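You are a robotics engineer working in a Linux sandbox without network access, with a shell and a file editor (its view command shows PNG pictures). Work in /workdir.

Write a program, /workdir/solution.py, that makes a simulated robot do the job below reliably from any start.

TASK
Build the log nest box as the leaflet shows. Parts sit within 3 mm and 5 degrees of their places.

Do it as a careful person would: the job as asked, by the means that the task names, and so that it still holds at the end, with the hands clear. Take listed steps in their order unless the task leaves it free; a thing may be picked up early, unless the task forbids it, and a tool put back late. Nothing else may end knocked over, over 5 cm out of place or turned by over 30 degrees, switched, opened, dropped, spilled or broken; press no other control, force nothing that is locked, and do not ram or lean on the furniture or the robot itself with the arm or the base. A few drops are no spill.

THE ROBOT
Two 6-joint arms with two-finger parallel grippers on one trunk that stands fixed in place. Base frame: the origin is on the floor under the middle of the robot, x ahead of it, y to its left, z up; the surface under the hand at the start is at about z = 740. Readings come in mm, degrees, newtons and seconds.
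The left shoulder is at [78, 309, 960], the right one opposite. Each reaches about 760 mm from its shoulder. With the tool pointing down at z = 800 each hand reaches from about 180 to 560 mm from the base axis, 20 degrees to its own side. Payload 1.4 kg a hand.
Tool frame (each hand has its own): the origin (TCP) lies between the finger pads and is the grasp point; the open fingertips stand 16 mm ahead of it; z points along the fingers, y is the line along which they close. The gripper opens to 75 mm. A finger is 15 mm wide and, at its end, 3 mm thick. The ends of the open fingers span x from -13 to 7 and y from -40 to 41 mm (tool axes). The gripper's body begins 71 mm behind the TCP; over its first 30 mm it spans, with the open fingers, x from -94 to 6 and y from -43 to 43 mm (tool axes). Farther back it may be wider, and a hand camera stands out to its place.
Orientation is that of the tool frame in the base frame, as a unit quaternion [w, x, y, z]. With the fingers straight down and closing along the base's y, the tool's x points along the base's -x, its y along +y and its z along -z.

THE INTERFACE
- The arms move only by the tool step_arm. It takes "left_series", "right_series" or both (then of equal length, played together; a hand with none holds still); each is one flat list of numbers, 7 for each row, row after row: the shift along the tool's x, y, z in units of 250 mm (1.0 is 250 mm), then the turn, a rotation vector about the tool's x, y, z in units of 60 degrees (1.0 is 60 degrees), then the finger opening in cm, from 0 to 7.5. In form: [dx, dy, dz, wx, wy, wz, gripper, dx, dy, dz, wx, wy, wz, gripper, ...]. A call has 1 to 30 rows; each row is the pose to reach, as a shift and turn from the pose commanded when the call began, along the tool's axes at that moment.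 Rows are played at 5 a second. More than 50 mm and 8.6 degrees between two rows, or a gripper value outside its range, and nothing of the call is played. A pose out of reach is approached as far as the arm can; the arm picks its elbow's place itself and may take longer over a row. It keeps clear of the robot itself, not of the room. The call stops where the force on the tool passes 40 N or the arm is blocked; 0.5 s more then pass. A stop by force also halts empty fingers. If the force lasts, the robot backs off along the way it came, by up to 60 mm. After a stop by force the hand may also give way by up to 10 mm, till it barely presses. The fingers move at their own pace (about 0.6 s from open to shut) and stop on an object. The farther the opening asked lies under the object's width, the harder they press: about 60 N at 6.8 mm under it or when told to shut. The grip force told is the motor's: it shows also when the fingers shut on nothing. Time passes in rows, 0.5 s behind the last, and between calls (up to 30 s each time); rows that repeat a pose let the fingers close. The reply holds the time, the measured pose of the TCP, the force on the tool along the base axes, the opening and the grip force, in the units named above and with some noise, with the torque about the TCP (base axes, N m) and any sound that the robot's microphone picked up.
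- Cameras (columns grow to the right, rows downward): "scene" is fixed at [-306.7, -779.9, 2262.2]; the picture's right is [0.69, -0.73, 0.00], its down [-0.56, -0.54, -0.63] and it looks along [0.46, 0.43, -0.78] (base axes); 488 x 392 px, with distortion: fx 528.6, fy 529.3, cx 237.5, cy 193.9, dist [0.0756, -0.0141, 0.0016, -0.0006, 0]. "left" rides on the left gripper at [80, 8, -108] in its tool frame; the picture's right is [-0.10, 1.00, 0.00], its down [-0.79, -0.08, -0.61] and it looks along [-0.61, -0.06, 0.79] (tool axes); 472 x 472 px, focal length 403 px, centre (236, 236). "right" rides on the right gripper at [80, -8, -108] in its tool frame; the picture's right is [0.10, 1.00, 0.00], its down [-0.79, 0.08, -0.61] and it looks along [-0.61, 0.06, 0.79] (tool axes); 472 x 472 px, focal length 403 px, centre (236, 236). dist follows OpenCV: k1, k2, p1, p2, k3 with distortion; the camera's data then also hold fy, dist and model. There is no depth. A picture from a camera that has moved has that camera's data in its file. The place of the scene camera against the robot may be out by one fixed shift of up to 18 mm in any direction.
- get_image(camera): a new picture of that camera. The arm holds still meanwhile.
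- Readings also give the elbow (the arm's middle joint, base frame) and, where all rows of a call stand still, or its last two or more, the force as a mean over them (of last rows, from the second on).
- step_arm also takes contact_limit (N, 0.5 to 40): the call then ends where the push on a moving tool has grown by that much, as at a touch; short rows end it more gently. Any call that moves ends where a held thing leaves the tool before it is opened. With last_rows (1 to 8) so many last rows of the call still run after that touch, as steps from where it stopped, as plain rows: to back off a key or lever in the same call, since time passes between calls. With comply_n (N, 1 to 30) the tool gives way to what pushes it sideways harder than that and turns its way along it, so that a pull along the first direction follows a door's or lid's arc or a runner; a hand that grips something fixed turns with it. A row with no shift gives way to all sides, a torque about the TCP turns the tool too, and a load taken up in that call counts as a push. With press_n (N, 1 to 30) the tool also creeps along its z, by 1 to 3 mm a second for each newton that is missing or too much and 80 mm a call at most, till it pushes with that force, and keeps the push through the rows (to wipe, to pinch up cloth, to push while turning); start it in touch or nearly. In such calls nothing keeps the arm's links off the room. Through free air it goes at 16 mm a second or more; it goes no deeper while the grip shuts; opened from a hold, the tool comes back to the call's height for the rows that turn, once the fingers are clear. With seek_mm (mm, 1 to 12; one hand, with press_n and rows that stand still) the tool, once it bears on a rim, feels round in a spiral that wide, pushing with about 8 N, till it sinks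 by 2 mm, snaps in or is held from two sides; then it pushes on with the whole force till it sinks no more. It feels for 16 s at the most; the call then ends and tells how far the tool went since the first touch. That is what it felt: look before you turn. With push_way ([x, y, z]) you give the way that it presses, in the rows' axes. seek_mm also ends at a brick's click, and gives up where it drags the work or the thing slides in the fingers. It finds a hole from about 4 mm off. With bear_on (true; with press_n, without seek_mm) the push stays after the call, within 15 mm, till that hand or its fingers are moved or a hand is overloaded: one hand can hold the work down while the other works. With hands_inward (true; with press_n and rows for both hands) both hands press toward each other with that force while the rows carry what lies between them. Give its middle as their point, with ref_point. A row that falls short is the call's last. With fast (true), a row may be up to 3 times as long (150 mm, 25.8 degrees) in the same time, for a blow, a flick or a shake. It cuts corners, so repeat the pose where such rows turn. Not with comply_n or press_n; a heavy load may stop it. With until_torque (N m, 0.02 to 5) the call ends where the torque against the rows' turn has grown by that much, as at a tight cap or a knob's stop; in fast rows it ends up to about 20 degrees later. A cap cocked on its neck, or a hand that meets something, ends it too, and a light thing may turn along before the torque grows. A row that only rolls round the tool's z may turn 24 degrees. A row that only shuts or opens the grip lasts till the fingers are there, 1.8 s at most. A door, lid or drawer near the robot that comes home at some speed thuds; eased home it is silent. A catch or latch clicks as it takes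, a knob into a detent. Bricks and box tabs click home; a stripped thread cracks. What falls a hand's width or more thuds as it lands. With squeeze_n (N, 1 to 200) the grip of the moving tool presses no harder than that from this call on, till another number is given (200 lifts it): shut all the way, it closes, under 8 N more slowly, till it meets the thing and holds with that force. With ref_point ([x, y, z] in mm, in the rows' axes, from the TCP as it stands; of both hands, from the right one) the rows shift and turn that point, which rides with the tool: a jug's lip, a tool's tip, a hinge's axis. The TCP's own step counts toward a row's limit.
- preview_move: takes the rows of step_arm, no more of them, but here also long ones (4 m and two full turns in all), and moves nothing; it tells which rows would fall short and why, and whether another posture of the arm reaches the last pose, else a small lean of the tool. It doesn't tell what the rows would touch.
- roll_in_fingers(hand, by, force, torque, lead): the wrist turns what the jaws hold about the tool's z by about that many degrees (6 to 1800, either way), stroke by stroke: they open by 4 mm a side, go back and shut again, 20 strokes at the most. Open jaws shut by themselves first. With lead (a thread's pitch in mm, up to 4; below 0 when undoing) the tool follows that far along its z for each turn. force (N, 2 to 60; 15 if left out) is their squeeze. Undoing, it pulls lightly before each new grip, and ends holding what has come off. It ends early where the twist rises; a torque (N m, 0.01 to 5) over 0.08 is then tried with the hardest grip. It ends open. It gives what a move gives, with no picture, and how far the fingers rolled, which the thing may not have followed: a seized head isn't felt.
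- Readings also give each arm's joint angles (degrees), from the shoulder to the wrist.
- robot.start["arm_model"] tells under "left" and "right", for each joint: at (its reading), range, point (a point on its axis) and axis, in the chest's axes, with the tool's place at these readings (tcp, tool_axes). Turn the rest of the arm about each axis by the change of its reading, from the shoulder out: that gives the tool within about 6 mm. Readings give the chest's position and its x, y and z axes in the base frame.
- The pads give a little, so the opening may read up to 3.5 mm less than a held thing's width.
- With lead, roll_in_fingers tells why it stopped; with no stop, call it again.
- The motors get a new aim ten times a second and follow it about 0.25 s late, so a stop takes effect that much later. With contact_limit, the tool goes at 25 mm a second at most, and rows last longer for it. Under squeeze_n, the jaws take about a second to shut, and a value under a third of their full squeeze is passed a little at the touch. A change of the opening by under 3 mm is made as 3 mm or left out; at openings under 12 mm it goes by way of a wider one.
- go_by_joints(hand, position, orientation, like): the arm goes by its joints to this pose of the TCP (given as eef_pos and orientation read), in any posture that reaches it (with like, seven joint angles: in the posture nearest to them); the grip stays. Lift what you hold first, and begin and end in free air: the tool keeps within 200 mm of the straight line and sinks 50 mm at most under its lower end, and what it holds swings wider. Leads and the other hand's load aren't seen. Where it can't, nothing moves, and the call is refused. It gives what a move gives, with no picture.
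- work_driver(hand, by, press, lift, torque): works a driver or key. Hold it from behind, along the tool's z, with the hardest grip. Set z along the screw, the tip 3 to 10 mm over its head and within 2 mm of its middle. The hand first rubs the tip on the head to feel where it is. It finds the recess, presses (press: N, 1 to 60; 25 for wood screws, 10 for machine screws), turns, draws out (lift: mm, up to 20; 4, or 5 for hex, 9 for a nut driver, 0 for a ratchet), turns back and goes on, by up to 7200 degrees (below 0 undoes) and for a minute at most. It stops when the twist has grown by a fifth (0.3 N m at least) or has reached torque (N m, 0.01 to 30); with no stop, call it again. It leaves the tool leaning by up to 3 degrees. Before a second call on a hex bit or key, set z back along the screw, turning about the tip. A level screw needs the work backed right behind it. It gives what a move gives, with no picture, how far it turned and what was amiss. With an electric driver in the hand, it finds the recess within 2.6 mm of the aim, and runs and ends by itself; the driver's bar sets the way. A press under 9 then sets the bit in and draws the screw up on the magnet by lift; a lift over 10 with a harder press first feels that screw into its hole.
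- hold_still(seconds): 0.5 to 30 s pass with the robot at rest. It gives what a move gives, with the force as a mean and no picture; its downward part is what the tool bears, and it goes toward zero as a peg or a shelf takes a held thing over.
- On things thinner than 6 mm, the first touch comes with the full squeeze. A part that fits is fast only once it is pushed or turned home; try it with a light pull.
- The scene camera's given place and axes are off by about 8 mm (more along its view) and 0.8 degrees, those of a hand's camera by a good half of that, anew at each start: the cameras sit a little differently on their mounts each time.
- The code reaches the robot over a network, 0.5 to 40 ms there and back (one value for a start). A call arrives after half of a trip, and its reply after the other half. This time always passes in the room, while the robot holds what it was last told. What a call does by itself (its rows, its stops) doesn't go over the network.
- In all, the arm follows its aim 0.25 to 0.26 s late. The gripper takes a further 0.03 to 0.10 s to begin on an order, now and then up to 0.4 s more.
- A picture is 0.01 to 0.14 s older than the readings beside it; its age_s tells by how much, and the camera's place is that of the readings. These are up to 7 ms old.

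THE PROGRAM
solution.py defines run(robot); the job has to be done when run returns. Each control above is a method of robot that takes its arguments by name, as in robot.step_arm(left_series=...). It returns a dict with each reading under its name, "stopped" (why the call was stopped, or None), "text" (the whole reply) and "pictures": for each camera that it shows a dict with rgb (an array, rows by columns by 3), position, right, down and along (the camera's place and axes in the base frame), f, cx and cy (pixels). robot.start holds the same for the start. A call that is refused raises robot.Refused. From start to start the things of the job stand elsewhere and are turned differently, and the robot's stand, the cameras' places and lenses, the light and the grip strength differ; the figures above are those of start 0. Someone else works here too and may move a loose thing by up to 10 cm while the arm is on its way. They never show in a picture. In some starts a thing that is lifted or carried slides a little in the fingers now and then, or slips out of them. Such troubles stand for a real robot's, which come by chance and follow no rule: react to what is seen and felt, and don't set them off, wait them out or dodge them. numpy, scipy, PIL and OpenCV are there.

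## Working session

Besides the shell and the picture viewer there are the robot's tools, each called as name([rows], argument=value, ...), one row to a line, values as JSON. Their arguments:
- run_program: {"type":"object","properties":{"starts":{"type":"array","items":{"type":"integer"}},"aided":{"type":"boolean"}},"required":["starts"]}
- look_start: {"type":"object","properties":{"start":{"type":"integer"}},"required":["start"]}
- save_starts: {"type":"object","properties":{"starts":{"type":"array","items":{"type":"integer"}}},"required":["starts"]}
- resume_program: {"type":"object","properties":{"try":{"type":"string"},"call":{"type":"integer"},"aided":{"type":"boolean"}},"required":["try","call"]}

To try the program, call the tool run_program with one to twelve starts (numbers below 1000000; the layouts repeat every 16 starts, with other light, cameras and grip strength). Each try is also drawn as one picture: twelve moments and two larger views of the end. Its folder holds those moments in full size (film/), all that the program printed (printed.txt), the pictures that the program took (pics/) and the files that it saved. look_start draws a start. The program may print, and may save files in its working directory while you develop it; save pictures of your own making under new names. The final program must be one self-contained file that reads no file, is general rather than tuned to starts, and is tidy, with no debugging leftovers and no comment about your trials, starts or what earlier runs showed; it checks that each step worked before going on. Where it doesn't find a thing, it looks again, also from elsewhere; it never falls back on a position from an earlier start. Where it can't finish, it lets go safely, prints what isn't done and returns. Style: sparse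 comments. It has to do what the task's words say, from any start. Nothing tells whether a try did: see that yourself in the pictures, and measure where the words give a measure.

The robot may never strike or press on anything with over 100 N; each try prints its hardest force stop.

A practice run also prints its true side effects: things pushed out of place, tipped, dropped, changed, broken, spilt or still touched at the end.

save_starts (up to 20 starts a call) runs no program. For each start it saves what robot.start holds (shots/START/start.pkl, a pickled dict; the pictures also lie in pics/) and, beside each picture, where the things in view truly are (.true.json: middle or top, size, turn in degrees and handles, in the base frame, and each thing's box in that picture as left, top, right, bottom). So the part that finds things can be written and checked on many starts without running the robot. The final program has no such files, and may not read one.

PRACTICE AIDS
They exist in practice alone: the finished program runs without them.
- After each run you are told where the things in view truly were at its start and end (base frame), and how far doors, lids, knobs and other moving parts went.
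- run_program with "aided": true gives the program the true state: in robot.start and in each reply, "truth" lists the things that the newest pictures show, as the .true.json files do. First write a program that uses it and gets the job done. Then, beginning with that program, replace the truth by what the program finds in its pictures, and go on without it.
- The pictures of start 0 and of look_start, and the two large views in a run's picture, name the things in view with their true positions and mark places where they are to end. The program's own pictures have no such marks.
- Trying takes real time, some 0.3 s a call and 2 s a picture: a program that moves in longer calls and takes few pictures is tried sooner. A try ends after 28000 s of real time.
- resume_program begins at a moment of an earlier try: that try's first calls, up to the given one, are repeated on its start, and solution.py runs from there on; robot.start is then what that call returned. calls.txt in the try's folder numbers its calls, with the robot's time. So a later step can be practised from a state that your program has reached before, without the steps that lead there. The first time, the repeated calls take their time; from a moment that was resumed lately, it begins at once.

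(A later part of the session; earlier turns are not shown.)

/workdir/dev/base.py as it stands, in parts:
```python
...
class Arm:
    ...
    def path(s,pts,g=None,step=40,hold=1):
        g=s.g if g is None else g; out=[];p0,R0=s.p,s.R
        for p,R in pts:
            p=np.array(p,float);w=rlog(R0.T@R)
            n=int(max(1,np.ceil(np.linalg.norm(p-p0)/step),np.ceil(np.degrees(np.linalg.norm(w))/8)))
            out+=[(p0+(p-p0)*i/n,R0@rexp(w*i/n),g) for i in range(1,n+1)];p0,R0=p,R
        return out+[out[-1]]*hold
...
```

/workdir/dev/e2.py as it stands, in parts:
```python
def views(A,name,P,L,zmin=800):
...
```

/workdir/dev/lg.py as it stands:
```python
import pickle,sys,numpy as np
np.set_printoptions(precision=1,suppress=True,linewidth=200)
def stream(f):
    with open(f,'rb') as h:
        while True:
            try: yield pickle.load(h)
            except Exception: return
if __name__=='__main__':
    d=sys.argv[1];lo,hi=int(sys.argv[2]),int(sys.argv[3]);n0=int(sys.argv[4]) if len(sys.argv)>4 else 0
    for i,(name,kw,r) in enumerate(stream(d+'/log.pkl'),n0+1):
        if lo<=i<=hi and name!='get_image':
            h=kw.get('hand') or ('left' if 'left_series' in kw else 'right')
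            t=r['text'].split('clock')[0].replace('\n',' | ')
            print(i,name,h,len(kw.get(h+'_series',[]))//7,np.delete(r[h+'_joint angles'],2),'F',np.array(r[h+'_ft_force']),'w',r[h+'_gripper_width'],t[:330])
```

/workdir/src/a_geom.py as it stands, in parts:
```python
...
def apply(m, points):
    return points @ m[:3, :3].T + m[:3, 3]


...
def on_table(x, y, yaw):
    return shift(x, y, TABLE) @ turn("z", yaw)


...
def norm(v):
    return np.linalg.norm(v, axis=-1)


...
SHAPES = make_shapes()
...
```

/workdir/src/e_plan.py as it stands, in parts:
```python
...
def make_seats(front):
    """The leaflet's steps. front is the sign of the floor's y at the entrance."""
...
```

```bash
cd /workdir && sed -n 345,530p src/f_task.py
```

```text
        plan, twin = next(filter(None, meetings), (None, None))
        note('hand over', plan and (plan.goal[:3, 3], heading(plan.goal), plan.tool[:3, 3], twin[2, 2]))  #D
        if not plan or not self.carry(giver, plan.goal):
            return False
        if not self.approach(plan):
            return False
        if not self.pinch(plan):
            self.let_go(taker, plan.opening, BACK_OFF[part.kind], True)
            return False
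        opening, part.roll, part.local = min(part.grasps.width + 14, 75), part.roll - 90, part.local @ twin
        self.grasped(plan)
        self.let_go(giver, opening, BACK_OFF[part.kind], True)
        taker.look()
        note('handed', part.local[:3, 3], 'q %.2f' % part.quality, 'w', taker.opening)  #D
        return self.still_holds(taker)

    def slide(self, plan):
        """Pinch, hook or press on a part and draw it over the table to the plan's goal."""
        hand, part, world, hooked = plan.hand, plan.part, self.world, plan.opening == 0
        if not self.approach(plan):
            return False
        if hooked or self.pinch(plan, 14 if plan.tilt else 200):
            hold = inv(part.pose) @ shift(z=-plan.sink if hooked else 1.5) @ hand.pose
            if hooked:
                hand.glide(part.pose @ hold, 5)
            path = [hand.solve(m @ hold) for m in between(part.pose, plan.goal, 14 if part.kind in ("floor", "roof") else 8)]
            hand.play(hand.leading(list(itertools.takewhile(lambda q: joint_room(q) > -3, path))))
            at = part.laid(hand.pose @ inv(hold))
            world.put(part, None, at, flat_spread(at, 7 + 5 * hooked, 5 + 2 * hooked))
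            part.shunned = []
            if hooked and len(ROLLS[part.kind]) > 1:  # it may have rolled over
                world.lose(part)
        self.let_go(hand, plan.opening, BACK_OFF[part.kind], not hooked)
        hand.look()
        note('slid', part.kind, part in self.world.parts, part.middle, heading(part.pose), 'goal', plan.goal[:2, 3], heading(plan.goal), plan.tilt)  #D
        return True

    def slide_plan(self, part, goal):
        plans, grasps, bodies = [], part.grasps, self.planner.obstacles(part)
        pull, across = (goal - part.pose)[:3, 3], np.cross([0, 0, 1], part.pose[:3, 0])
        hooks = (grasps.opening == 0) & (grasps.sink != PRESS_SINK)
        fitting = ~hooks | (np.sign((part.pose @ grasps.tool)[:, :3, 2] @ across) * (pull @ across) < -0.9 * norm(pull))
        for hand in self.hands:
            for plan in self.planner.takes(hand, part, allowed=fitting & self.planner.reaches(hand, goal @ grasps.tool, 5)):
                way = [m @ plan.tool for m in between(part.pose, goal, 30)]
                if min(joint_room(hand.solve(m)) for m in way) > 2 and clearance(swept(way, hand_points(plan.opening)), bodies) > 6:
                    plan.goal = goal
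                    plans.append(plan)
                    break
        return min(plans, key=lambda p: p.cost, default=None)

    def draw_near(self, part):
        """Slide a part that is too far off to be lifted toward the nearer arm."""
        inward = min(((axis_of(side) - part.middle) * [1, 1, 0] for side in SIDE.values()), key=norm)
        distances = (90, 45, 140, 190) if part.roll and RNG.random() < 0.4 else (190, 140, 90, 45)
        for distance, swerve in itertools.product(distances, (0, 20, -20, 45, -45)):
            goal = shift(*apply(turn("z", swerve), inward) * distance / norm(inward)) @ part.pose
            if (norm(inward) - distance > (370 if part.kind in ("roof", "gable") else 430) and not self.in_the_way(part, goal, 12, 40) and
                    self.world.inland[self.world.cell_of(apply(goal, part.shape.corners))].min() > 25):
                plan = self.slide_plan(part, goal)
                if plan:
                    return self.slide(plan)

    # ---- the building site

    def seats_for(self, site):
        """The entrance faces the robot."""
        return make_seats(1 if site[:2, 1] @ [-1, 0.1] > 0 else -1)

    def strain(self, site):
        """How awkward the hardest seats are to reach with the floor at a pose."""
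        total = 0
        for seat in self.seats_for(site)[-8:]:
            grasps, hand = GRASPS[seat.kind, 0], self.hands[seat.kind in ("short", "roof")]
            tools = site @ seat.local @ grasps.tool[grasps.level]
            for room in (14, 28):
                fine = self.planner.reaches(hand, tools, room) & self.planner.reaches(hand, shift(z=45) @ tools, room - 4)
                total += grasps.cost[grasps.level][fine].min(initial=30 if room < 20 else 2)
        return total

    def in_the_way(self, part, goal, margin, end_margin):
        way = between(part.pose, goal, 25)
        return [p for p in self.world.loose() + self.world.open_leads(5.5) if p is not part and (
            clearance(apply(p.pose, p.shape.skin), [(part.shape, m) for m in way]) < margin or
            clearance(apply(p.pose, p.shape.skin), [(part.shape, goal)]) < end_margin)]

    def choose_site(self, floor):
        yaw, sites = heading(floor.pose), [floor.pose]
        sites += [on_table(x, y, yaw - wrap(yaw, 90)) for x in range(340, 480, 15) for y in range(-60, 61, 20)]
        costs = []
        for site in sites:
            inside = self.world.inland[self.world.cell_of(apply(site, floor.shape.corners))].min()
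            costs.append(0.5 * self.strain(site) + max(0, 28 - inside) + (site is not sites[0]) * 0.7 + abs(site[0, 3] - 405) / 40 +
                         sum(0.5 + 6 * (p.kind == "roof") for p in self.in_the_way(floor, site, 8, 22)) +
                         sum(p.kind == "roof" for p in self.in_the_way(floor, site, 0, 60)))
        note('site', sites[int(np.argmin(costs))][:2, 3], min(costs), 'now', costs[0], floor.middle)  #D
        return sites[int(np.argmin(costs))]

    def wish_for(self, part, site, seat=None, alone=False):
        """That a hand can take a part straight to its seat, once the seats before that are filled."""
        if part.roll:
            return None
        seats = self.seats or self.seats_for(site)
        seat = seat or [s for s in seats if s.kind == part.kind][-2:][int(part.kind == "gable" and part.hole[0] > 0.15 * part.hole[1])]
        built = [(SHAPES[s.kind], site @ s.local) for s in seats[:seats.index(seat)]]
        at_seat = [body for body, s in zip(built, seats) if norm(s.local[:2, 3] - seat.local[:2, 3]) > 5]
        loose = [(p.shape, p.pose) for p in self.world.loose() if p is not part and p.kind != "floor" and not alone]
        grasps = {hand: self.planner.seating_grasps(hand, part.kind, site @ seat.local, at_seat, 8) for hand in self.hands}
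        return Wish(self.planner, part, grasps, [(SHAPES["floor"], site), *built, *loose])

    def set_up_site(self):
        """Bring the floor to where both arms can build on it, clearing its way first."""
        floor, self.seats = None, []
        for attempt in range(30):
            self.empty_hands()
            self.guarded(self.search, 16 if attempt == 0 else 2)
            self.guarded(self.search, 40, lambda: self.world.loose("floor"))
            if not self.world.loose("floor"):
                raise GiveUp("the floor was not found")
            if floor not in self.world.parts or attempt == 9:
                floor = self.floor = self.world.loose("floor")[0]
                site = self.choose_site(floor)
            miss = to_twist(inv(site) @ floor.pose)
            if norm(miss[:3]) < 15 and abs(miss[5]) < 6:
                break
            way = [(floor.shape, m) for m in between(floor.pose, site, 30)] + [(SITE_SURROUND, site)]
            blockers = sorted(self.in_the_way(floor, site, 8, 22), key=lambda p: (p.tries, p.middle[0]))
            plan = None if blockers else self.slide_plan(floor, site)
            if blockers and blockers[0] in self.world.leads:
                self.guarded(self.inspect, blockers[:1], (), 1)
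            elif blockers:
                blockers[0].tries += 1
                if self.guarded(self.relocate, blockers[0], self.wish_for(blockers[0], site), way) is None:
                    self.planner.daring = np.clip(2 * blockers[0].tries - 2, self.planner.daring, 8)
            elif plan:
                self.guarded(self.slide, plan)
            else:
                halfway = between(floor.pose, site, 35)
                plan = next(filter(None, (self.slide_plan(floor, m) for m in halfway[-2::-1])), None)
                if plan is None:
                    raise GiveUp("the floor is out of reach")
                self.guarded(self.slide, plan)
        self.seats = self.seats_for(floor.pose)

    def guarded(self, action, *arguments):
        """Run one action; after a stop, get back to a safe state."""
        try:
            return action(*arguments)
        except (Stopped, self.robot.Refused, ValueError) as reason:
            note('STOPPED', reason, _tb.format_exc() if isinstance(reason, ValueError) else '')  #D
            for hand in self.hands:
                if not self.still_holds(hand):
                    hand.grip = min(hand.opening + 14, 75) if hand.grip == 0 else hand.grip
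                if hand.adrift:
                    self.recover(hand)
            return False

    def empty_hands(self):
        for hand in self.hands:
            for _ in range(3):
                if hand.held:
                    self.guarded(self.set_down, hand, None, [(SITE_SURROUND, p.pose) for p in self.world.loose("floor")])
            if hand.held:
                raise GiveUp("a part could not be set down")

    # ---- seating a part

    def target(self, seat, follow=0.7):
        """The seat's pose on the floor, moved by a share of the way to where its supports really are."""
        if self.floor not in self.world.parts:
            raise Stopped("the floor has been moved")
        local = seat.local
        if len(seat.below) == 2 and all(s.part for s in seat.below):
            notch = []
            for s in seat.below:
                crossing = apply(inv(s.local), local[:3, 3]) * [1, 0, 0] + [0, 0, 21]
                if s.part.local[:3, 0] @ s.local[:3, 0] < 0:
                    crossing[0] *= -1
                notch.append(apply(inv(local) @ s.part.local, crossing))
            a, b = sorted(notch, key=lambda n: n[0])
            middle, skew = np.clip((a + b) / 2 * follow, -3.5, 3.5), (b[1] - a[1]) / (b[0] - a[0]) / RAD
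            local = local @ shift(*middle[:2]) @ turn("z", np.clip(max(follow, 0) * skew, -1, 1))
        return shift(x=min(follow, 0) * OUTWARD_CREEP) @ self.floor.pose @ local

    def misfit(self, part, goal):
        """How far the part's two notches are from their places, along the goal's axes."""
```

```bash
cd /workdir && cat mk.py && grep -n "REL\|released\|^.*down \[" runs/023_start144/notes.txt | cut -c1-230 | tail -75
```

```text
import sys,glob,re,shutil,os,time
src=''.join(open(f).read() for f in sorted(glob.glob('/workdir/src/[a-x]_*.py')))
if sys.argv[1:2]==['final']:
    src=''.join(l for l in src.splitlines(True) if not l.rstrip().endswith('#D'))
    src=re.sub(r'\n\n\n(?= )','\n\n',src)
else:
    src="import os;os.environ['OPENBLAS_NUM_THREADS']='1'\n"+src+open('/workdir/dev/wrap.py').read()+'RESUME=%r\nDEV=None\n'%(os.path.abspath(sys.argv[1]) if len(sys.argv)>1 and sys.argv[1]!='-' else None)
    for f in sys.argv[2:]: src+=open(f).read()
open('/workdir/solution.py','w').write(src);compile(src,'solution.py','exec')
os.makedirs('/workdir/old',exist_ok=True);shutil.copy('/workdir/solution.py','/workdir/old/%s.py'%time.strftime('%d_%H%M%S'))
38:84 down [0.5 0.5 0.7 0.5 0.2 1.1] roll -0.1 q 0.93/0.91 256 None
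39:87 released [0.  0.5 0.1 0.  0.3 0.3] roll 0.2 q 0.94/0.94 229 None
51:99 down [ 0.2  0.   0.2  0.2 -0.2  0.7] roll 0.2 q 0.96/0.90 249 None
52:102 released [-0.2  0.3  0.1 -0.2  0.2  0.2] roll 0.1 q 0.97/0.96 224 None
68:117 down [0.4 0.8 0.7 0.4 0.5 0.8] roll 0.4 q 0.79/0.85 240 None
69:120 released [ 0.1 -0.1 -0.1  0.1  0.4  0. ] roll -0.1 q 0.81/0.79 211 None
80:132 down [-0.2 -0.5  5.1 -0.2  0.2  5.4] roll -0.3 q 0.77/0.82 268 None
83:137 down [-1.   0.1  0.7 -1.   0.3  1.2] roll -0.5 q 0.78/0.84 267 None
84:140 released [-0.3  0.2  0.  -0.3  0.1 -0.1] roll 0.0 q 0.91/0.78 231 None
95:153 down [ 0.8 -0.1  0.8  0.8  0.1  0.7] roll 0.0 q 0.96/0.90 251 None
97:156 released [1.2 0.2 0.5 1.2 0.  0. ] roll 0.2 q 0.96/0.90 226 None
113:171 down [-0.3  0.2  1.2 -0.3  0.1  0.7] roll 0.0 q 0.94/0.87 277 None
114:174 released [-0.4  0.3  0.1 -0.4  0.1  0.3] roll -0.4 q 0.93/0.90 302 None
127:190 down [-0.2 -0.2  0.2 -0.2  0.   0.4] roll -0.0 q 0.71/0.84 195 None
128:193 released [-0.4 -0.   0.1 -0.4  0.2  0.2] roll 0.1 q 0.73/0.78 223 None
143:207 down [0.5 0.2 0.2 0.5 0.1 0.6] roll -0.1 q 0.72/0.84 264 None
144:210 released [-0.   0.2 -0.1 -0.   0.   0.1] roll -0.2 q 0.80/0.72 233 None
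155:223 down [-1.1 -0.   1.2 -1.1 -0.4  0.8] roll -0.2 q 0.89/0.85 261 None
156:226 released [-0.3 -0.   0.1 -0.3 -0.2  0.1] roll -0.1 q 0.93/0.84 226 None
167:238 down [ 0.  -0.2  0.3  0.  -0.2  0.6] roll 0.0 q 0.88/0.88 233 None
168:241 released [-0.  -0.3  0.1 -0.  -0.1  0.1] roll 0.1 q 0.88/0.91 228 None
179:254 down [ 1.1 -2.6  7.1  1.1 -2.6  7.7] roll -1.1 q 0.78/0.86 226 None
182:259 down [ 1.4 -2.7  6.9  1.4 -3.   7.7] roll -1.1 q 0.83/0.86 225 None
185:268 down [ 0.5 -4.   6.7  0.5 -4.6  7.4] roll -1.3 q 0.84/0.78 91 W 0.94
188:275 down [ 0.5 -0.9  5.9  0.5 -1.   5.9] roll -0.8 q 0.83/0.95 88 W 0.93
191:282 down [ 0.6 -0.4  0.6  0.6 -0.5  0.7] roll -0.7 q 0.83/0.94 77 W 0.92
192:286 released [ 0.4 -0.6  0.5  0.4 -0.6  0.3] roll -0.4 q 0.79/0.97 143 W 0.94
204:302 down [0.1 0.  0.4 0.1 0.1 0.6] roll 0.3 q 0.68/0.84 242 None
205:305 released [-0.4  0.1 -0.1 -0.4  0.   0.1] roll 0.0 q 0.77/0.73 230 None
227:336 down [-0.  -0.1  1.  -0.   0.1  0.7] roll 0.2 q 0.75/0.82 204 None
228:339 released [-0.1 -0.   0.1 -0.1  0.   0.1] roll 0.0 q 0.89/0.84 221 None
260:381 down [-0.8 -0.1  0.5 -0.8 -0.3  0.8] roll -0.1 q 0.81/0.85 199 None
261:384 released [-0.5 -0.3 -0.  -0.5 -0.4 -0. ] roll 0.4 q 0.83/0.89 296 None
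290:421 down [-2.2 -0.2  0.2 -2.2 -0.1 -0.3] roll -0.5 q 0.87/0.92 75 None
291:424 released [ 0.2 -0.2  0.   0.2 -0.4 -0. ] roll 0.1 q 0.93/0.96 84 None
319:452 down [-0.8  0.4  1.  -0.8 -0.  -0.4] roll -0.0 q 0.68/0.93 72 None
320:455 released [ 0.1 -0.2  0.1  0.1 -0.1 -0.1] roll 0.0 q 0.76/0.86 113 None
331:469 down [ 0.6 -0.2  1.5  0.6  0.2  0.8] roll -0.3 q 0.95/0.82 202 None
332:472 released [ 0.  -0.4  0.2  0.  -0.   0.1] roll -0.1 q 0.86/0.94 185 None
365:511 down [-0.2  2.3 -0.3 -0.2  2.9 -0.8] roll -0.1 q 0.88/0.96 120 W 0.93
367:515 released [-0.4  0.9 -1.3 -0.4  3.  -1.3] roll 0.1 q 1.00/0.98 121 W 0.93
```

```bash
cd /workdir && grep -n "sits?" runs/023_start144/notes.txt | cut -c1-160; sed -n 330,380p runs/023_start144/notes.txt | cut -c1-200; cat dev/wrap.py | head -80
```

```text
40:87 sits? long log 1 [0.  0.5 0.1 0.  0.3 0.3] roll 0.2 q 0.94 229
53:102 sits? long log 2 [-0.2  0.3  0.1 -0.2  0.2  0.2] roll 0.1 q 0.96 224
70:120 sits? short log 1 [ 0.6  0.2 -0.1  0.6  0.5  0. ] roll -0.1 q 0.79 211
85:140 sits? short log 2 [-0.4 -0.   0.  -0.4  0.1 -0.1] roll 0.0 q 0.78 231
98:156 sits? long log 3 [ 1.3 -0.3  0.5  1.3  0.   0. ] roll 0.2 q 0.90 226
115:174 sits? long log 4 [-0.3  0.1  0.1 -0.3 -0.2  0.3] roll -0.4 q 0.90 302
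129:193 sits? short log 3 [-0.3 -0.4  0.1 -0.3 -0.3  0.2] roll 0.1 q 0.78 223
145:210 sits? short log 4 [ 0.3 -0.1 -0.1  0.3 -0.3  0.1] roll -0.2 q 0.72 233
157:226 sits? long log 5 [-1.1 -0.5  0.1 -1.1 -0.1  0.1] roll -0.1 q 0.84 226
169:241 sits? long log 6 [-0.2 -0.4  0.1 -0.2  0.   0.1] roll 0.1 q 0.91 228
193:286 sits? short log 5 [ 0.  -0.7  0.5  0.  -0.9  0.3] roll -0.4 q 0.97 143
206:305 sits? short log 6 [ 0.2  0.4 -0.1  0.2  0.3  0.1] roll 0.0 q 0.73 230
229:339 sits? long log 7 [ 0.1 -0.2  0.1  0.1 -0.1  0.1] roll 0.0 q 0.84 221
262:384 sits? long log 8 [-0.8 -0.1 -0.  -0.8 -0.2 -0. ] roll 0.4 q 0.89 296
292:424 sits? plain gable [ 0.3 -0.3  0.   0.3 -0.5 -0. ] roll 0.1 q 0.96 84
321:455 sits? holed gable [ 0.4 -0.3  0.1  0.4  0.2 -0.1] roll 0.0 q 0.86 113
333:472 sits? ridge log [ 0.  -0.6  0.2  0.  -0.4  0.1] roll -0.1 q 0.94 185
368:515 sits? roof [-0.4  0.8 -1.3 -0.4  3.2 -1.3] roll 0.1 q 0.98 121
369:518 sits? roof [ 1.4  0.1 -0.1  1.4  1.9  0.4] roll 0.0 q 0.97 252
370:520 sits? roof [1.5 0.3 0.1 1.5 1.6 0.3] roll -0.0 q 0.99 297
468 felt [1.6 0.2 2.  1.6 0.3 0.9] roll -0.4 q 0.97/0.85 230 None
469 down [ 0.6 -0.2  1.5  0.6  0.2  0.8] roll -0.3 q 0.95/0.82 202 None
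472 released [ 0.  -0.4  0.2  0.  -0.   0.1] roll -0.1 q 0.86/0.94 185 None
472 sits? ridge log [ 0.  -0.6  0.2  0.  -0.4  0.1] roll -0.1 q 0.94 185
472 checkpoint t=3506 cpu=83 clock=813
472 INJECT move roof [ 718.9 -251.6] along 25 aside 8
472 --- roof plans 1 ('right', array([ 696.7, -265.3,  782.5]), 2.0)
474 ! realign roof -20 0.35 0.57
474 checkpoint t=3520 cpu=83 clock=818
474 --- roof plans 1 ('right', array([ 718.3, -255.9,  782.5]), 4.4)
476 approach roof miss [-0.6 -1.3 -0.5  0.1  0.2 -0.1] seen 244 q 0.95 0.94
477 at grasp [ 6.  -1.6  3.5 -0.   0.6  0.2]
478 at grasp [ 6.3 -0.6  3.3 -0.2  0.8  0.1]
479 checkpoint t=3541 cpu=83 clock=826
479 --- roof plans 0
479 relocate roof [ 718.  -255.8  782.5] []
481 approach roof miss [4.6 2.1 3.3 0.1 0.4 0.2] seen 253 q 0.90 0.90
483 approach roof miss [ 1.8  2.2  2.1 -0.1  0.2 -0. ] seen 268 q 0.89 0.91
484 at grasp [ 2.6 -1.6  2.4  0.2  0.3  0.1]
485 at grasp [ 2.5 -1.3  1.6 -0.1  0.1  0. ]
486 pinch width 13.5 tilt 0 pitch 39
490 slid roof True [ 529.1 -267.3  782.4] -165.70976335546322 goal [ 528.4 -268.5] -165.52285880161028 0
490 checkpoint t=3601 cpu=84 clock=842
490 --- roof plans 1 ('right', array([ 529.1, -267.3,  782.4]), 1.1)
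492 approach roof miss [-0.1 -0.3  0.2  0.2  0.1 -0.1] seen 256 q 1.00 1.00
493 at grasp [-0.7 -0.8  0.8  0.3 -0.2  0.3]
494 pinch width 13.5 tilt 0 pitch 27
496 in hand [-0.5  0.  -0.2  0.  -0.1 -0.1] seen 234 q 1.00 w 13.5
497 resync False [ 0.1 -0.6  2.9 -0.9 -0.1 -0.1]
500 hover [ 3.2  5.7 29.9  3.1  5.1 33.6] roll 1.1 q 0.87/0.87 222 None
504 follow roof 0.51 0.72 [ 0.1 -0.  -0.  -0.  -0.1 -0. ] [ 0.4 -0.1  0.1 -0.1 -0.6 -0. ]
505 above [ 3.9  6.2 10.6  3.7  5.4 15.7] roll 1.1 q 0.89/0.95 110 W 0.88
508 follow roof 0.66 0.72 [-0.8  0.1 -0.3  0.1 -0.1 -0.2] [-0.5  0.2 -0.5  0.2 -0.3 -0.4]
508 above [ 0.2  1.5 23.9  0.2  0.6 24.5] roll -0.0 q 0.87/0.96 109 W 0.90
509 felt [-0.9  4.  -0.6 -0.9  3.7 -0.7] roll 0.0 q 0.87/0.96 109 W 0.90
511 down [-0.2  2.3 -0.3 -0.2  2.9 -0.8] roll -0.1 q 0.88/0.96 120 W 0.93
515 follow roof 0.56 0.72 [-1.2 -1.   1.2 -0.2 -0.1 -0.1] [-1.5 -1.7  3.5 -0.1  0.9  0.1]
515 released [-0.4  0.9 -1.3 -0.4  3.  -1.3] roll 0.1 q 1.00/0.98 121 W 0.93
515 sits? roof [-0.4  0.8 -1.3 -0.4  3.2 -1.3] roll 0.1 q 0.98 121
518 sits? roof [ 1.4  0.1 -0.1  1.4  1.9  0.4] roll 0.0 q 0.97 252
520 sits? roof [1.5 0.3 0.1 1.5 1.6 0.3] roll -0.0 q 0.99 297
520 checkpoint t=3792 cpu=89 clock=879
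521 END t=3802 cpu=89


# ---- development wrapper
import pickle as _pk, time as _t, os as _os, sys as _sys, traceback as _tb
np.set_printoptions(precision=1,suppress=True,linewidth=200,legacy='1.25')
class Rec:
    def __init__(s,robot,n=0): s.r=robot;s.start=robot.start;s.Refused=robot.Refused;s.n=n;s.log=[];s.clock=0
    def __getattr__(s,name):
        def call(**kw):
            try: o=getattr(s.r,name)(**kw)
            except s.Refused as e: note('REFUSED',name,str(e)[:200]);raise
            s.n+=1;s.clock=o.get('clock',s.clock)
            if o.get('stopped'): note('STOP',o['stopped'],o['text'][-300:].replace('\n',' | '))
            c={k:v for k,v in o.items() if k!='pictures'};c['pictures']={h:{**p,'rgb':cv2.imencode('.png',p['rgb'])[1]} for h,p in o.get('pictures',{}).items()}
            _pk.dump((name,kw,c),_LOG);_LOG.flush()
            return o
        return call
def note(*a):
    print('%d'%REC.n,*a,file=_NOTES,flush=True)
Camera.cast=property(lambda s:s.__dict__['cast'] if 'cast' in s.__dict__ else s.cast_sum/s.cast_weight,lambda s,v:s.__dict__.__setitem__('cast',v))
class _P(_pk.Pickler):
    def persistent_id(s,o):
        if isinstance(o,Rec): return 'robot'
        if isinstance(o,type) and globals().get(o.__name__) is o: return 'class:'+o.__name__
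        if isinstance(o,Shape):
            for k,v in SHAPES.items():
                if v is o: return 'shape:'+k
class _U(_pk.Unpickler):
    def persistent_load(s,i): return REC if i=='robot' else SHAPES[i[6:]] if i.startswith('shape:') else globals()[i[6:]]
def checkpoint(b):
    note('checkpoint t=%.0f cpu=%.0f clock=%.0f'%(_t.time()-_T0,_t.process_time(),REC.clock))
    with open('ck_%04d.pkl'%REC.n,'wb') as f: _P(f).dump((b,RNG.bit_generator.state))
_look=Hand.look
def _predump(self,picture):
    import io,zlib,gc
    hs=[o for o in gc.get_objects() if type(o) is Hand];vs=[h.view for h in hs]
    for h in hs: h.view=None
    f=io.BytesIO();_P(f).dump((self,{**picture,'rgb':cv2.imencode('.png',picture['rgb'])[1]}))
    for h,v in zip(hs,vs): h.view=v
    _os.makedirs('pre',exist_ok=True);open('pre/%04d.z'%REC.n,'wb').write(zlib.compress(f.getvalue(),1))
def _dlook(self,picture=None,*a,**k):
    picture=picture or self.snap();_predump(self,picture)
    _look(self,picture,*a,**k);v=self.view
    _pk.dump((REC.n,self.name,v.eye,v.quality,[(p.kind,p.pose,p.roll,type(p.parent).__name__,p.quality) for p in self.world.parts]),_VIEWS);_VIEWS.flush()
Hand.look=_dlook
_read=Hand.read
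def _dread(self,reply):
    _read(self,reply);print(REC.n,self.name,*np.r_[self.aim,self.joints,self.sag,reply[self.name+'_ft_force']].round(3),file=_MOVES,flush=True)
Hand.read=_dread
_run=run
def run(robot):
    global _MOVES,REC,_LOG,_NOTES,_T0,_VIEWS
    _T0=_t.time();_MOVES=open('moves.txt','w');_LOG=open('log.pkl','wb');_NOTES=open('notes.txt','w');_VIEWS=open('views.pkl','wb');REC=Rec(robot)
    _pk.dump(robot.start,open('start.pkl','wb'))
    try:
        if RESUME:
            REC.n=int(RESUME[-8:-4]);note('resume',REC.n);b,st=_U(open(RESUME,'rb')).load();RNG.bit_generator.state=st;DEV(b) if DEV else b.carry_on()
        else: _run(REC)
    except Exception:
        note(_tb.format_exc());print(_tb.format_exc().splitlines()[-1])
    note('END t=%.0f cpu=%.0f'%(_t.time()-_T0,_t.process_time()))
```

```bash
cd /workdir && grep -n "def make_seats" -A32 src/e_plan.py; grep -n "SHAPES\b" src/a_geom.py | head -3; sed -n '/^LONG_NOTCH/,/^SHAPES/p' src/a_geom.py | head -120; grep -n "^SHAPES" -A22 src/a_geom.py
```

```text
11:def make_seats(front):
12-    """The leaflet's steps. front is the sign of the floor's y at the entrance."""
13-    seats, lengthwise = [], turn("z", 90)
14-    for k in range(4):
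15-        below = seats[-2:]
16-        seats += [Seat(f"long log {2 * k + i + 1}", "long", shift(s * SHORT_NOTCH, 0, 16 + 27.8 * k) @ lengthwise, below)
17-                  for i, s in enumerate((1, -1))]
18-        kind, below = "short" if k < 3 else "gable", seats[-2:]
19-        seats += [Seat(f"short log {2 * k + i + 1}" if k < 3 else ("plain gable", "holed gable")[i], kind,
20-                       shift(0, s * LONG_NOTCH, 29.9 + 27.8 * k), below, s == front if k == 3 else None)
21-                  for i, s in enumerate((-front, front))]
22-    return seats + [Seat("ridge log", "ridge", shift(z=157.9) @ lengthwise, seats[-2:]),
23-                    Seat("roof", "roof", shift(z=127.2) @ lengthwise, seats[-2:])]
24-
25-
26-PRESS_SINK = 26  # how far shut fingers bear down on top of a part to drag it
27-
28-
29-class Grasps:
30-    """Ways to take a kind of part, upright or rolled over: tool poses in the part's frame, cheapest first."""
31-
32-    # heights of the fingertips and of the part's top there, its width, the opening, offsets along the part, most tilt
33-    # of a pinch; tilted more, the shut fingers hook over its far edge or press on it
34-    SIZES = {("long", 0): (4, 24, 18, 36, (-14, -28, -42), 46), ("long", 90): (3, 14, 28, 44, (-14, -34, 28, -80), 15),
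35-             ("short", 0): (4, 24, 18, 36, (-12, -24, -32), 46), ("short", 90): (3, 14, 28, 44, (-14, -32, 26, -70), 15),
36-             ("gable", 0): (29, 63, 18, 40, (-20, -30, -50, 50), 46), ("gable", 90): (3, 18, 64.3, 75, (-12, 6), 0),
37-             ("ridge", 0): (2.5, 14, 14, 33, (-14, -28, -40), 34), ("ridge", 90): (2.5, 11, 17.6, 35, (-14, -36, 30, -80), 15),
38-             ("ridge", 180): (2.5, 14, 14, 33, (-14, -36, 30, -80), 34),
39-             ("roof", 0): (66, 85, 14, 32, (-6, -18, -45, -80), 15), ("floor", 0): (18.5, 30, 18, 40, (0, -16, -32), 28)}
40-
41-    def __init__(self, kind, roll):
42-        tips, top, self.width, opening, offsets, most = self.SIZES[kind, roll]
43-        rows, log = [], kind in ("long", "short", "ridge")
237:SHAPES = make_shapes()
244:    size = SHAPES[kind].size
LONG_NOTCH, SHORT_NOTCH, NOTCH_WIDTH = 62.0, 52.0, 19.2


def planes_of(hull):
    return hull.equations[np.unique(hull.equations.round(4) + 0.0, axis=0, return_index=True)[1]]


class Shape:
    """A part as coloured convex pieces: x along it, z up from its underside."""

    def __init__(self, pieces):
        self.pieces, edges = [], []
        for colour, corners in pieces:
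            hull = ConvexHull(corners)
            self.pieces.append((colour, corners, planes_of(hull)))
            normal = hull.equations[:, :3]
            for f, neighbours in enumerate(hull.neighbors):
                for k, g in enumerate(neighbours):
                    if g > f and normal[f] @ normal[g] < 0.97:
                        edges.append([*corners[np.delete(hull.simplices[f], k)], normal[f], normal[g]])
        self.edges = np.array(edges)
        hull = ConvexHull(np.vstack([corners for _, corners in pieces]))
        self.corners, self.hull = hull.points[hull.vertices], planes_of(hull)
        self.size = np.ptp(self.corners, axis=0)
        self.centre = (self.corners.min(0) + self.corners.max(0)) / 2
        length = norm(self.edges[:, 1] - self.edges[:, 0])
        picks = self.edges[RNG.choice(len(length), 150, p=length / length.sum())]
        along = RNG.random((150, 1))
        skin, outward = picks[:, 0] * along + picks[:, 1] * (1 - along), picks[:, 2] + picks[:, 3]
        outward /= norm(outward)[:, None]
        self.skin = np.vstack([self.corners, skin])
        self.inner = (skin - 3 * outward)[:70]
        depth = [(self.inner @ planes[:, :3].T + planes[:, 3]).max(1) for _, _, planes in self.pieces]
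        self.inner_colour = np.array([colour for colour, _ in pieces])[np.argmin(depth, 0)]
        outer = skin + 5 * outward
        self.outer = np.maximum(outer[self.distance(outer) > 2.5][:50], [-999, -999, 0])

    def distance(self, points):
        return (points @ self.hull[:, :3].T + self.hull[:, 3]).max(-1)


def box(xs, ys, zs):
    return np.array(list(itertools.product(xs, ys, zs)), float)


def bar(start, end, width=18.0, height=28.0):
    """A piece of a log: eight-sided, with bevelled ends."""
    rim = np.array([(width / 2, height / 2 - 4), (width / 2 - 4, height / 2)])
    rings = [(x, rim) for x in (start + 1.05, end - 1.05)] + [(x, rim * (1 - 2 / np.array([width, height]))) for x in (start, end)]
    return np.array([(x, s * y, height / 2 + t * z) for x, ring in rings for y, z in ring for s in (-1, 1) for t in (-1, 1)])


def both_ends(*pieces):
    return [piece * [s, 1, 1] for piece in pieces for s in (-1, 1)]


def log_pieces(length, notch):
    a, b = notch - NOTCH_WIDTH / 2, notch + NOTCH_WIDTH / 2
    return [bar(-a, a)] + both_ends(bar(b, length / 2), box((a - 1.05, b + 1.05), (-9, 9), (7.3, 20.7)))


def make_shapes():
    a, b = SHORT_NOTCH - NOTCH_WIDTH / 2, SHORT_NOTCH + NOTCH_WIDTH / 2
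    shoulder = np.array([(x, y, z) for x, z in ((8.7, 7), (75, 7), (75, 17.6), (8.7, 64.3)) for y in (-9, 9)], float)
    gable = [box((-a, a), (-9, 9), (0, 7)), box((-8.7, 8.7), (-9, 9), (7, 51.2))]
    gable += both_ends(shoulder, box((b + 0.6, 75), (-9, 9), (0, 7)))
    ridge = [bar(-52.4, 52.4, 14, 17.6)] + both_ends(bar(71.6, 87.5, 14, 17.6), box((52, 72), (-7, 7), (7.4, 17.6)))
    plate = np.vstack([box((-84.9, 84.9), (-94.6, 94.6), (1, 14.9)), box((-83.9, 83.9), (-93.6, 93.6), (0, 15.9))])
    sills = [np.maximum(p - [0, 0, 14], [-999, -999, 0]) + [0, s * LONG_NOTCH, 16]
             for p in log_pieces(150, SHORT_NOTCH) for s in (-1, 1)]
    slope = np.array([(x, y, z) for y, z in ((0, 57.6), (82, 0), (82, 8.7), (0, 65.9)) for x in (-100, 100)], float)
    return {
        "long": Shape([(WOOD, p) for p in log_pieces(175, LONG_NOTCH)]),
        "short": Shape([(WOOD, p) for p in log_pieces(150, SHORT_NOTCH)]),
        "gable": Shape([(WOOD, p) for p in gable]),
        "ridge": Shape([(RED, p) for p in ridge]),
        "floor": Shape([(BROWN, plate)] + [(WOOD, p) for p in sills]),
        "roof": Shape([(RED, box((-100, 100), (-6.9, 6.9), (59.4, 84.8))), (GREEN, slope), (GREEN, slope * [1, -1, 1])]),
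    }


SHAPES = make_shapes()
237:SHAPES = make_shapes()
238-KIT = {"floor": 1, "long": 8, "short": 6, "gable": 2, "ridge": 1, "roof": 1}
239-ROLLS = {"floor": (0,), "long": (0, 90), "short": (0, 90), "gable": (0, 90), "ridge": (0, 90, 180), "roof": (0,)}
240-
241-
242-def resting(kind, roll):
243-    """Pose of a part at the origin of the table: upright, or rolled over by 90 or 180 degrees."""
244-    size = SHAPES[kind].size
245-    return shift(z=size[1 if roll == 90 else 2] / 2) @ turn("x", roll) @ shift(z=-size[2] / 2)
246-
247-
```

```bash
cd /workdir && cat dev/vw.py | head -30; cat > dev/lean.py <<'E'
# estimated against true lean of the top layer, in world x,y
import sys;sys.path.insert(0,'/workdir/dev')
from vw import *
import pickle
K={'long log':'long','short log':'short','holed gable':'gable','plain gable':'gable','green roof':'roof','nest box floor':'floor'}
seats=make_seats(1)
def offs(F,items):
    out={}
    for k,c in items:
        for i,s in enumerate(seats):
            if s.kind==k:
                e=np.array(c)-apply(F@s.local,SHAPES[k].centre)
                if norm(e[:2])<7 and abs(e[2])<2.5: out.setdefault(min(i//2,8)+(i==17),[]).append(e[:2])
    return {k:np.mean(v,0) for k,v in out.items()}
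ALL=[]
verbose=len(sys.argv)<4
for d in sys.argv[1:]:
    truth={};n=0
    for name,kw,o in stream(d+'/log.pkl'):
        n+=1;T=o.get('truth',[]);f=[t for t in T if t['name']=='nest box floor']
        if f and name=='get_image': truth[n]=offs(on_table(*f[0]['centre'][:2],f[0]['yaw']),[(K.get(t['name'],'ridge'),t['centre']) for t in T])
    for n,h,eye,q,parts in stream(d+'/views.pkl'):
        fl=[p for p in parts if p[0]=='floor']
        if not fl or n not in truth: continue
        est=offs(fl[0][1],[(p[0],apply(p[1],SHAPES[p[0]].centre)) for p in parts if p[3]=='Part'])
        both=[k for k in est if k in truth[n]]
        if not both or norm(eye[:2,3]-fl[0][1][:2,3])>260: continue
        k=max(both);ALL.append((k,*est[k],*truth[n][k]))
        if verbose: print(n,h[0],'layer',k,'top',max(est),'est',est[k],'true',truth[n][k],'eye',(eye[:3,3]-fl[0][1][:3,3]).round())
A=np.array(ALL)
for k in range(10):
    a=A[A[:,0]==k]
    if len(a)>2: print(k,len(a),'est mean',a[:,1:3].mean(0),'sd',a[:,1:3].std(0),'true mean',a[:,3:5].mean(0),'sd',a[:,3:5].std(0),'err sd',(a[:,1:3]-a[:,3:5]).std(0),'corr',[round(np.corrcoef(a[:,1+j],a[:,3+j])[0,1],2) for j in (0,1)])
E
python3 dev/lean.py runs/023_start144 | tail -52; python3 dev/lean.py runs/023_* runs/022_*
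```

```text
# python3 dev/vw.py run cols scale call call ... [crop=x0,y0,x1,y1] [raw]
import sys;sys.path.insert(0,'/workdir/dev')
from lib import *
from lg import stream
def load(d):
    V={v[0]:v for v in stream(d+'/views.pkl')}
    n0=int(open(d+'/notes.txt').read().split('resume ')[1].split()[0]) if 'resume ' in open(d+'/notes.txt').read(400) else 0
    L={i:e for i,e in enumerate((e for e in stream(d+'/log.pkl') if not isinstance(e[2],str)),n0+1)}
    return V,L
def mkview(V,L,n):
    _,h,eye,q,parts=V[n][:5];pic=dict(L[n][2]['pictures'][h]);pic['rgb']=cv2.imdecode(pic['rgb'],1)
    k=max(i for i in L if i<n and h+'_gripper_width' in L[i][2]) if any(i<n for i in L) else None
    cam=Camera(SIDE[h]);v=View(pic,cam,L[k][2][h+'_gripper_width'] if k else 75);v.eye=eye
    w=World();w.parts=[Part(k,m,f) for k,m,f,_,_ in parts]
    return v,w,q,h
if __name__=='__main__':
    d,cols,sc=sys.argv[1],int(sys.argv[2]),float(sys.argv[3]);V,L=load(d);ims=[];crop=None;raw='raw' in sys.argv;both='both' in sys.argv
    for a in sys.argv[4:]:
        if a.startswith('crop='): crop=[int(int(x)*sc) for x in a[5:].split(',')]
    for a in sys.argv[4:]:
        if not a[0].isdigit(): continue
        lo,hi=map(int,(a.split('-')*2)[:2] if '-' in a else (a,a))
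        for n in [n for n in V if lo<=n<=hi]:
            v,w,q,h=mkview(V,L,n)
            for r in ([True,False] if both else [raw]):
                im=overlay(v,World() if r else w,v.eye,sc)
                if crop: im=np.ascontiguousarray(im[crop[1]:crop[3],crop[0]:crop[2]])
                cv2.putText(im,'%d %s q%.2f'%(n,h[0],q),(5,18),0,.55,(0,255,255),2);ims.append(im)
    mont(ims,cols,'/workdir/v/a.png')
259 r layer 4 top 4 est [-0.4  0.1] true [-0.5 -1. ] eye [  68. -149.  162.]
264 r layer 4 top 4 est [-0.3 -0. ] true [-0.5 -0.5] eye [  66. -151.  176.]
267 r layer 4 top 4 est [-0.  -0.1] true [0.5 0. ] eye [  69. -150.  162.]
271 r layer 4 top 4 est [ 0.1 -0.1] true [0.5 0. ] eye [  66. -151.  178.]
274 r layer 4 top 4 est [ 0.1 -0.2] true [ 0.5 -1. ] eye [  67. -150.  162.]
278 r layer 4 top 4 est [ 0.1 -0.4] true [ 0.5 -1. ] eye [  68. -152.  176.]
281 r layer 4 top 4 est [ 0.2 -0.2] true [ 0.5 -1. ] eye [  68. -150.  156.]
285 r layer 5 top 5 est [0.6 0.2] true [ 1. -1.] eye [  68. -150.  207.]
289 l layer 5 top 5 est [ 0.7 -0.2] true [ 1. -1.] eye [-10.  10. 368.]
292 r layer 5 top 5 est [ 0.7 -0.3] true [ 1. -1.] eye [-147. -185.  162.]
296 r layer 5 top 5 est [ 0.7 -0.3] true [ 1. -1.] eye [-147. -187.  159.]
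298 r layer 5 top 5 est [ 0.8 -0.3] true [ 1. -1.] eye [ -57. -131.  232.]
300 r layer 5 top 5 est [ 0.8 -0.3] true [ 1. -1.] eye [ -57. -130.  218.]
302 r layer 5 top 5 est [ 0.8 -0.3] true [ 0.5 -0.5] eye [ -56. -129.  198.]
305 r layer 5 top 5 est [ 0.6 -0.3] true [ 0.5 -0.5] eye [ -56. -129.  247.]
308 l layer 5 top 5 est [ 0.6 -0.3] true [ 0.5 -0.5] eye [156. 174. 114.]
316 l layer 5 top 5 est [ 0.6 -0.3] true [ 0.5 -0.5] eye [156. 182. 103.]
330 l layer 5 top 5 est [ 0.6 -0.4] true [ 0.5 -0.5] eye [-115.  -47.  248.]
332 l layer 5 top 5 est [ 0.5 -0.3] true [0. 0.] eye [-119.  -45.  220.]
334 l layer 5 top 5 est [ 0.4 -0.2] true [0. 0.] eye [-117.  -45.  232.]
336 l layer 5 top 5 est [-0.1  0.1] true [-1.   0.5] eye [-117.  -45.  211.]
339 l layer 6 top 6 est [-0.2  0.2] true [-1.  0.] eye [-116.  -46.  263.]
352 l layer 6 top 6 est [-0.1  0.2] true [-1.  0.] eye [-16. 251. 270.]
377 l layer 6 top 6 est [-0.3  0.1] true [-1.  0.] eye [-114.   59.  246.]
379 l layer 6 top 6 est [-0.4  0.1] true [-1.  0.] eye [-117.   59.  226.]
381 l layer 6 top 6 est [-0.4  0.1] true [-1.  0.] eye [-117.   59.  209.]
384 l layer 6 top 6 est [-0.6 -0.1] true [-1.  0.] eye [-117.   59.  256.]
417 l layer 6 top 6 est [-0.5 -0.1] true [-1.  0.] eye [ 68. 148. 244.]
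419 l layer 6 top 6 est [-0.5 -0.2] true [-1.  0.] eye [ 66. 152. 226.]
421 l layer 6 top 6 est [ 0.1 -0.1] true [0. 1.] eye [ 68. 150. 206.]
424 l layer 6 top 7 est [ 0.2 -0. ] true [0. 1.] eye [ 70. 149. 260.]
448 l layer 6 top 7 est [0.2 0.2] true [0. 1.] eye [-56. 126. 283.]
450 l layer 6 top 7 est [0.2 0.2] true [0. 1.] eye [-56. 127. 266.]
452 l layer 7 top 7 est [0.5 0.1] true [-1.  1.] eye [-55. 125. 249.]
455 l layer 7 top 7 est [0.2 0.4] true [-1.  1.] eye [-55. 124. 298.]
464 r layer 7 top 7 est [0.1 0.9] true [-1.  1.] eye [-138.   -5.  300.]
466 r layer 7 top 7 est [0.2 0.7] true [-1. -0.] eye [-138.   -3.  281.]
469 r layer 7 top 7 est [0.1 0.5] true [-1.  1.] eye [-138.   -6.  256.]
472 r layer 7 top 8 est [-0.   0.5] true [-1.  1.] eye [-139.   -6.  307.]
500 r layer 7 top 8 est [0.  0.4] true [-1.  1.] eye [-136.   -8.  312.]
504 r layer 7 top 8 est [-0.1  0.3] true [-1. -3.] eye [-137.   -9.  293.]
507 r layer 7 top 8 est [-0.1  0.3] true [-1. -3.] eye [-139.   -7.  299.]
510 r layer 7 top 8 est [-0.1  0.2] true [-1. -3.] eye [-138.  -10.  273.]
514 r layer 7 top 8 est [-0.   0.1] true [-1. -3.] eye [-135.   -8.  329.]
0 13 est mean [ 0.  -0.4] sd [0.1 0.1] true mean [-0.2 -0.7] sd [0.3 0.2] err sd [0.3 0.3] corr [np.float64(0.03), np.float64(-0.28)]
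1 12 est mean [ 0.2 -0.4] sd [0.2 0.2] true mean [-0.3 -0.9] sd [0.2 0.3] err sd [0.1 0.2] corr [np.float64(0.81), np.float64(0.86)]
2 14 est mean [-0.8  0.1] sd [0.6 0.1] true mean [-0.5  0. ] sd [0.5 0. ] err sd [0.3 0.1] corr [np.float64(0.81), np.float64(nan)]
3 8 est mean [-0.3 -0.1] sd [0.2 0.3] true mean [-1.  -0.9] sd [0.  0.2] err sd [0.2 0.4] corr [np.float64(nan), np.float64(-0.22)]
4 16 est mean [-0.5 -0.2] sd [0.5 0.2] true mean [-0.6 -0.5] sd [0.9 0.5] err sd [0.4 0.4] corr [np.float64(0.96), np.float64(0.46)]
5 14 est mean [ 0.6 -0.2] sd [0.2 0.2] true mean [ 0.5 -0.6] sd [0.5 0.5] err sd [0.4 0.4] corr [np.float64(0.93), np.float64(0.25)]
6 12 est mean [-0.2  0. ] sd [0.3 0.1] true mean [-0.7  0.3] sd [0.5 0.5] err sd [0.3 0.5] corr [np.float64(0.88), np.float64(0.11)]
7 11 est mean [0.1 0.4] sd [0.2 0.2] true mean [-1.  -0.5] sd [0.  1.9] err sd [0.2 1.8] corr [np.float64(nan), np.float64(0.53)]
0 320 est mean [-0.1 -0. ] sd [0.3 0.3] true mean [0.1 0.1] sd [0.5 0.6] err sd [0.5 0.5] corr [np.float64(0.48), np.float64(0.55)]
1 253 est mean [ 0.1 -0.2] sd [0.4 0.4] true mean [ 0.  -0.1] sd [0.5 0.6] err sd [0.4 0.6] corr [np.float64(0.51), np.float64(0.38)]
2 279 est mean [-0.4  0.1] sd [0.4 0.5] true mean [-0.3  0.3] sd [0.6 0.6] err sd [0.6 0.5] corr [np.float64(0.45), np.float64(0.57)]
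3 242 est mean [ 0.1 -0. ] sd [0.4 0.4] true mean [ 0.  -0.2] sd [0.7 0.6] err sd [0.5 0.6] corr [np.float64(0.61), np.float64(0.4)]
4 317 est mean [-0.5 -0.1] sd [0.5 0.5] true mean [-0.7 -0.1] sd [0.9 0.7] err sd [0.6 0.6] corr [np.float64(0.73), np.float64(0.61)]
5 254 est mean [ 0.  -0.1] sd [0.4 0.3] true mean [-0.1 -0.2] sd [0.7 0.8] err sd [0.5 0.7] corr [np.float64(0.71), np.float64(0.51)]
6 383 est mean [-0.2 -0. ] sd [0.4 0.5] true mean [-0.4  0.1] sd [0.6 0.8] err sd [0.5 0.6] corr [np.float64(0.58), np.float64(0.69)]
7 318 est mean [0.  0.1] sd [0.4 0.5] true mean [-0.4  0.2] sd [0.6 0.9] err sd [0.5 1. ] corr [np.float64(0.49), np.float64(-0.01)]
numpy/lib/_function_base_impl.py:3065: RuntimeWarning: invalid value encountered in divide
  c /= stddev[:, None]
numpy/lib/_function_base_impl.py:3066: RuntimeWarning: invalid value encountered in divide
  c /= stddev[None, :]
```

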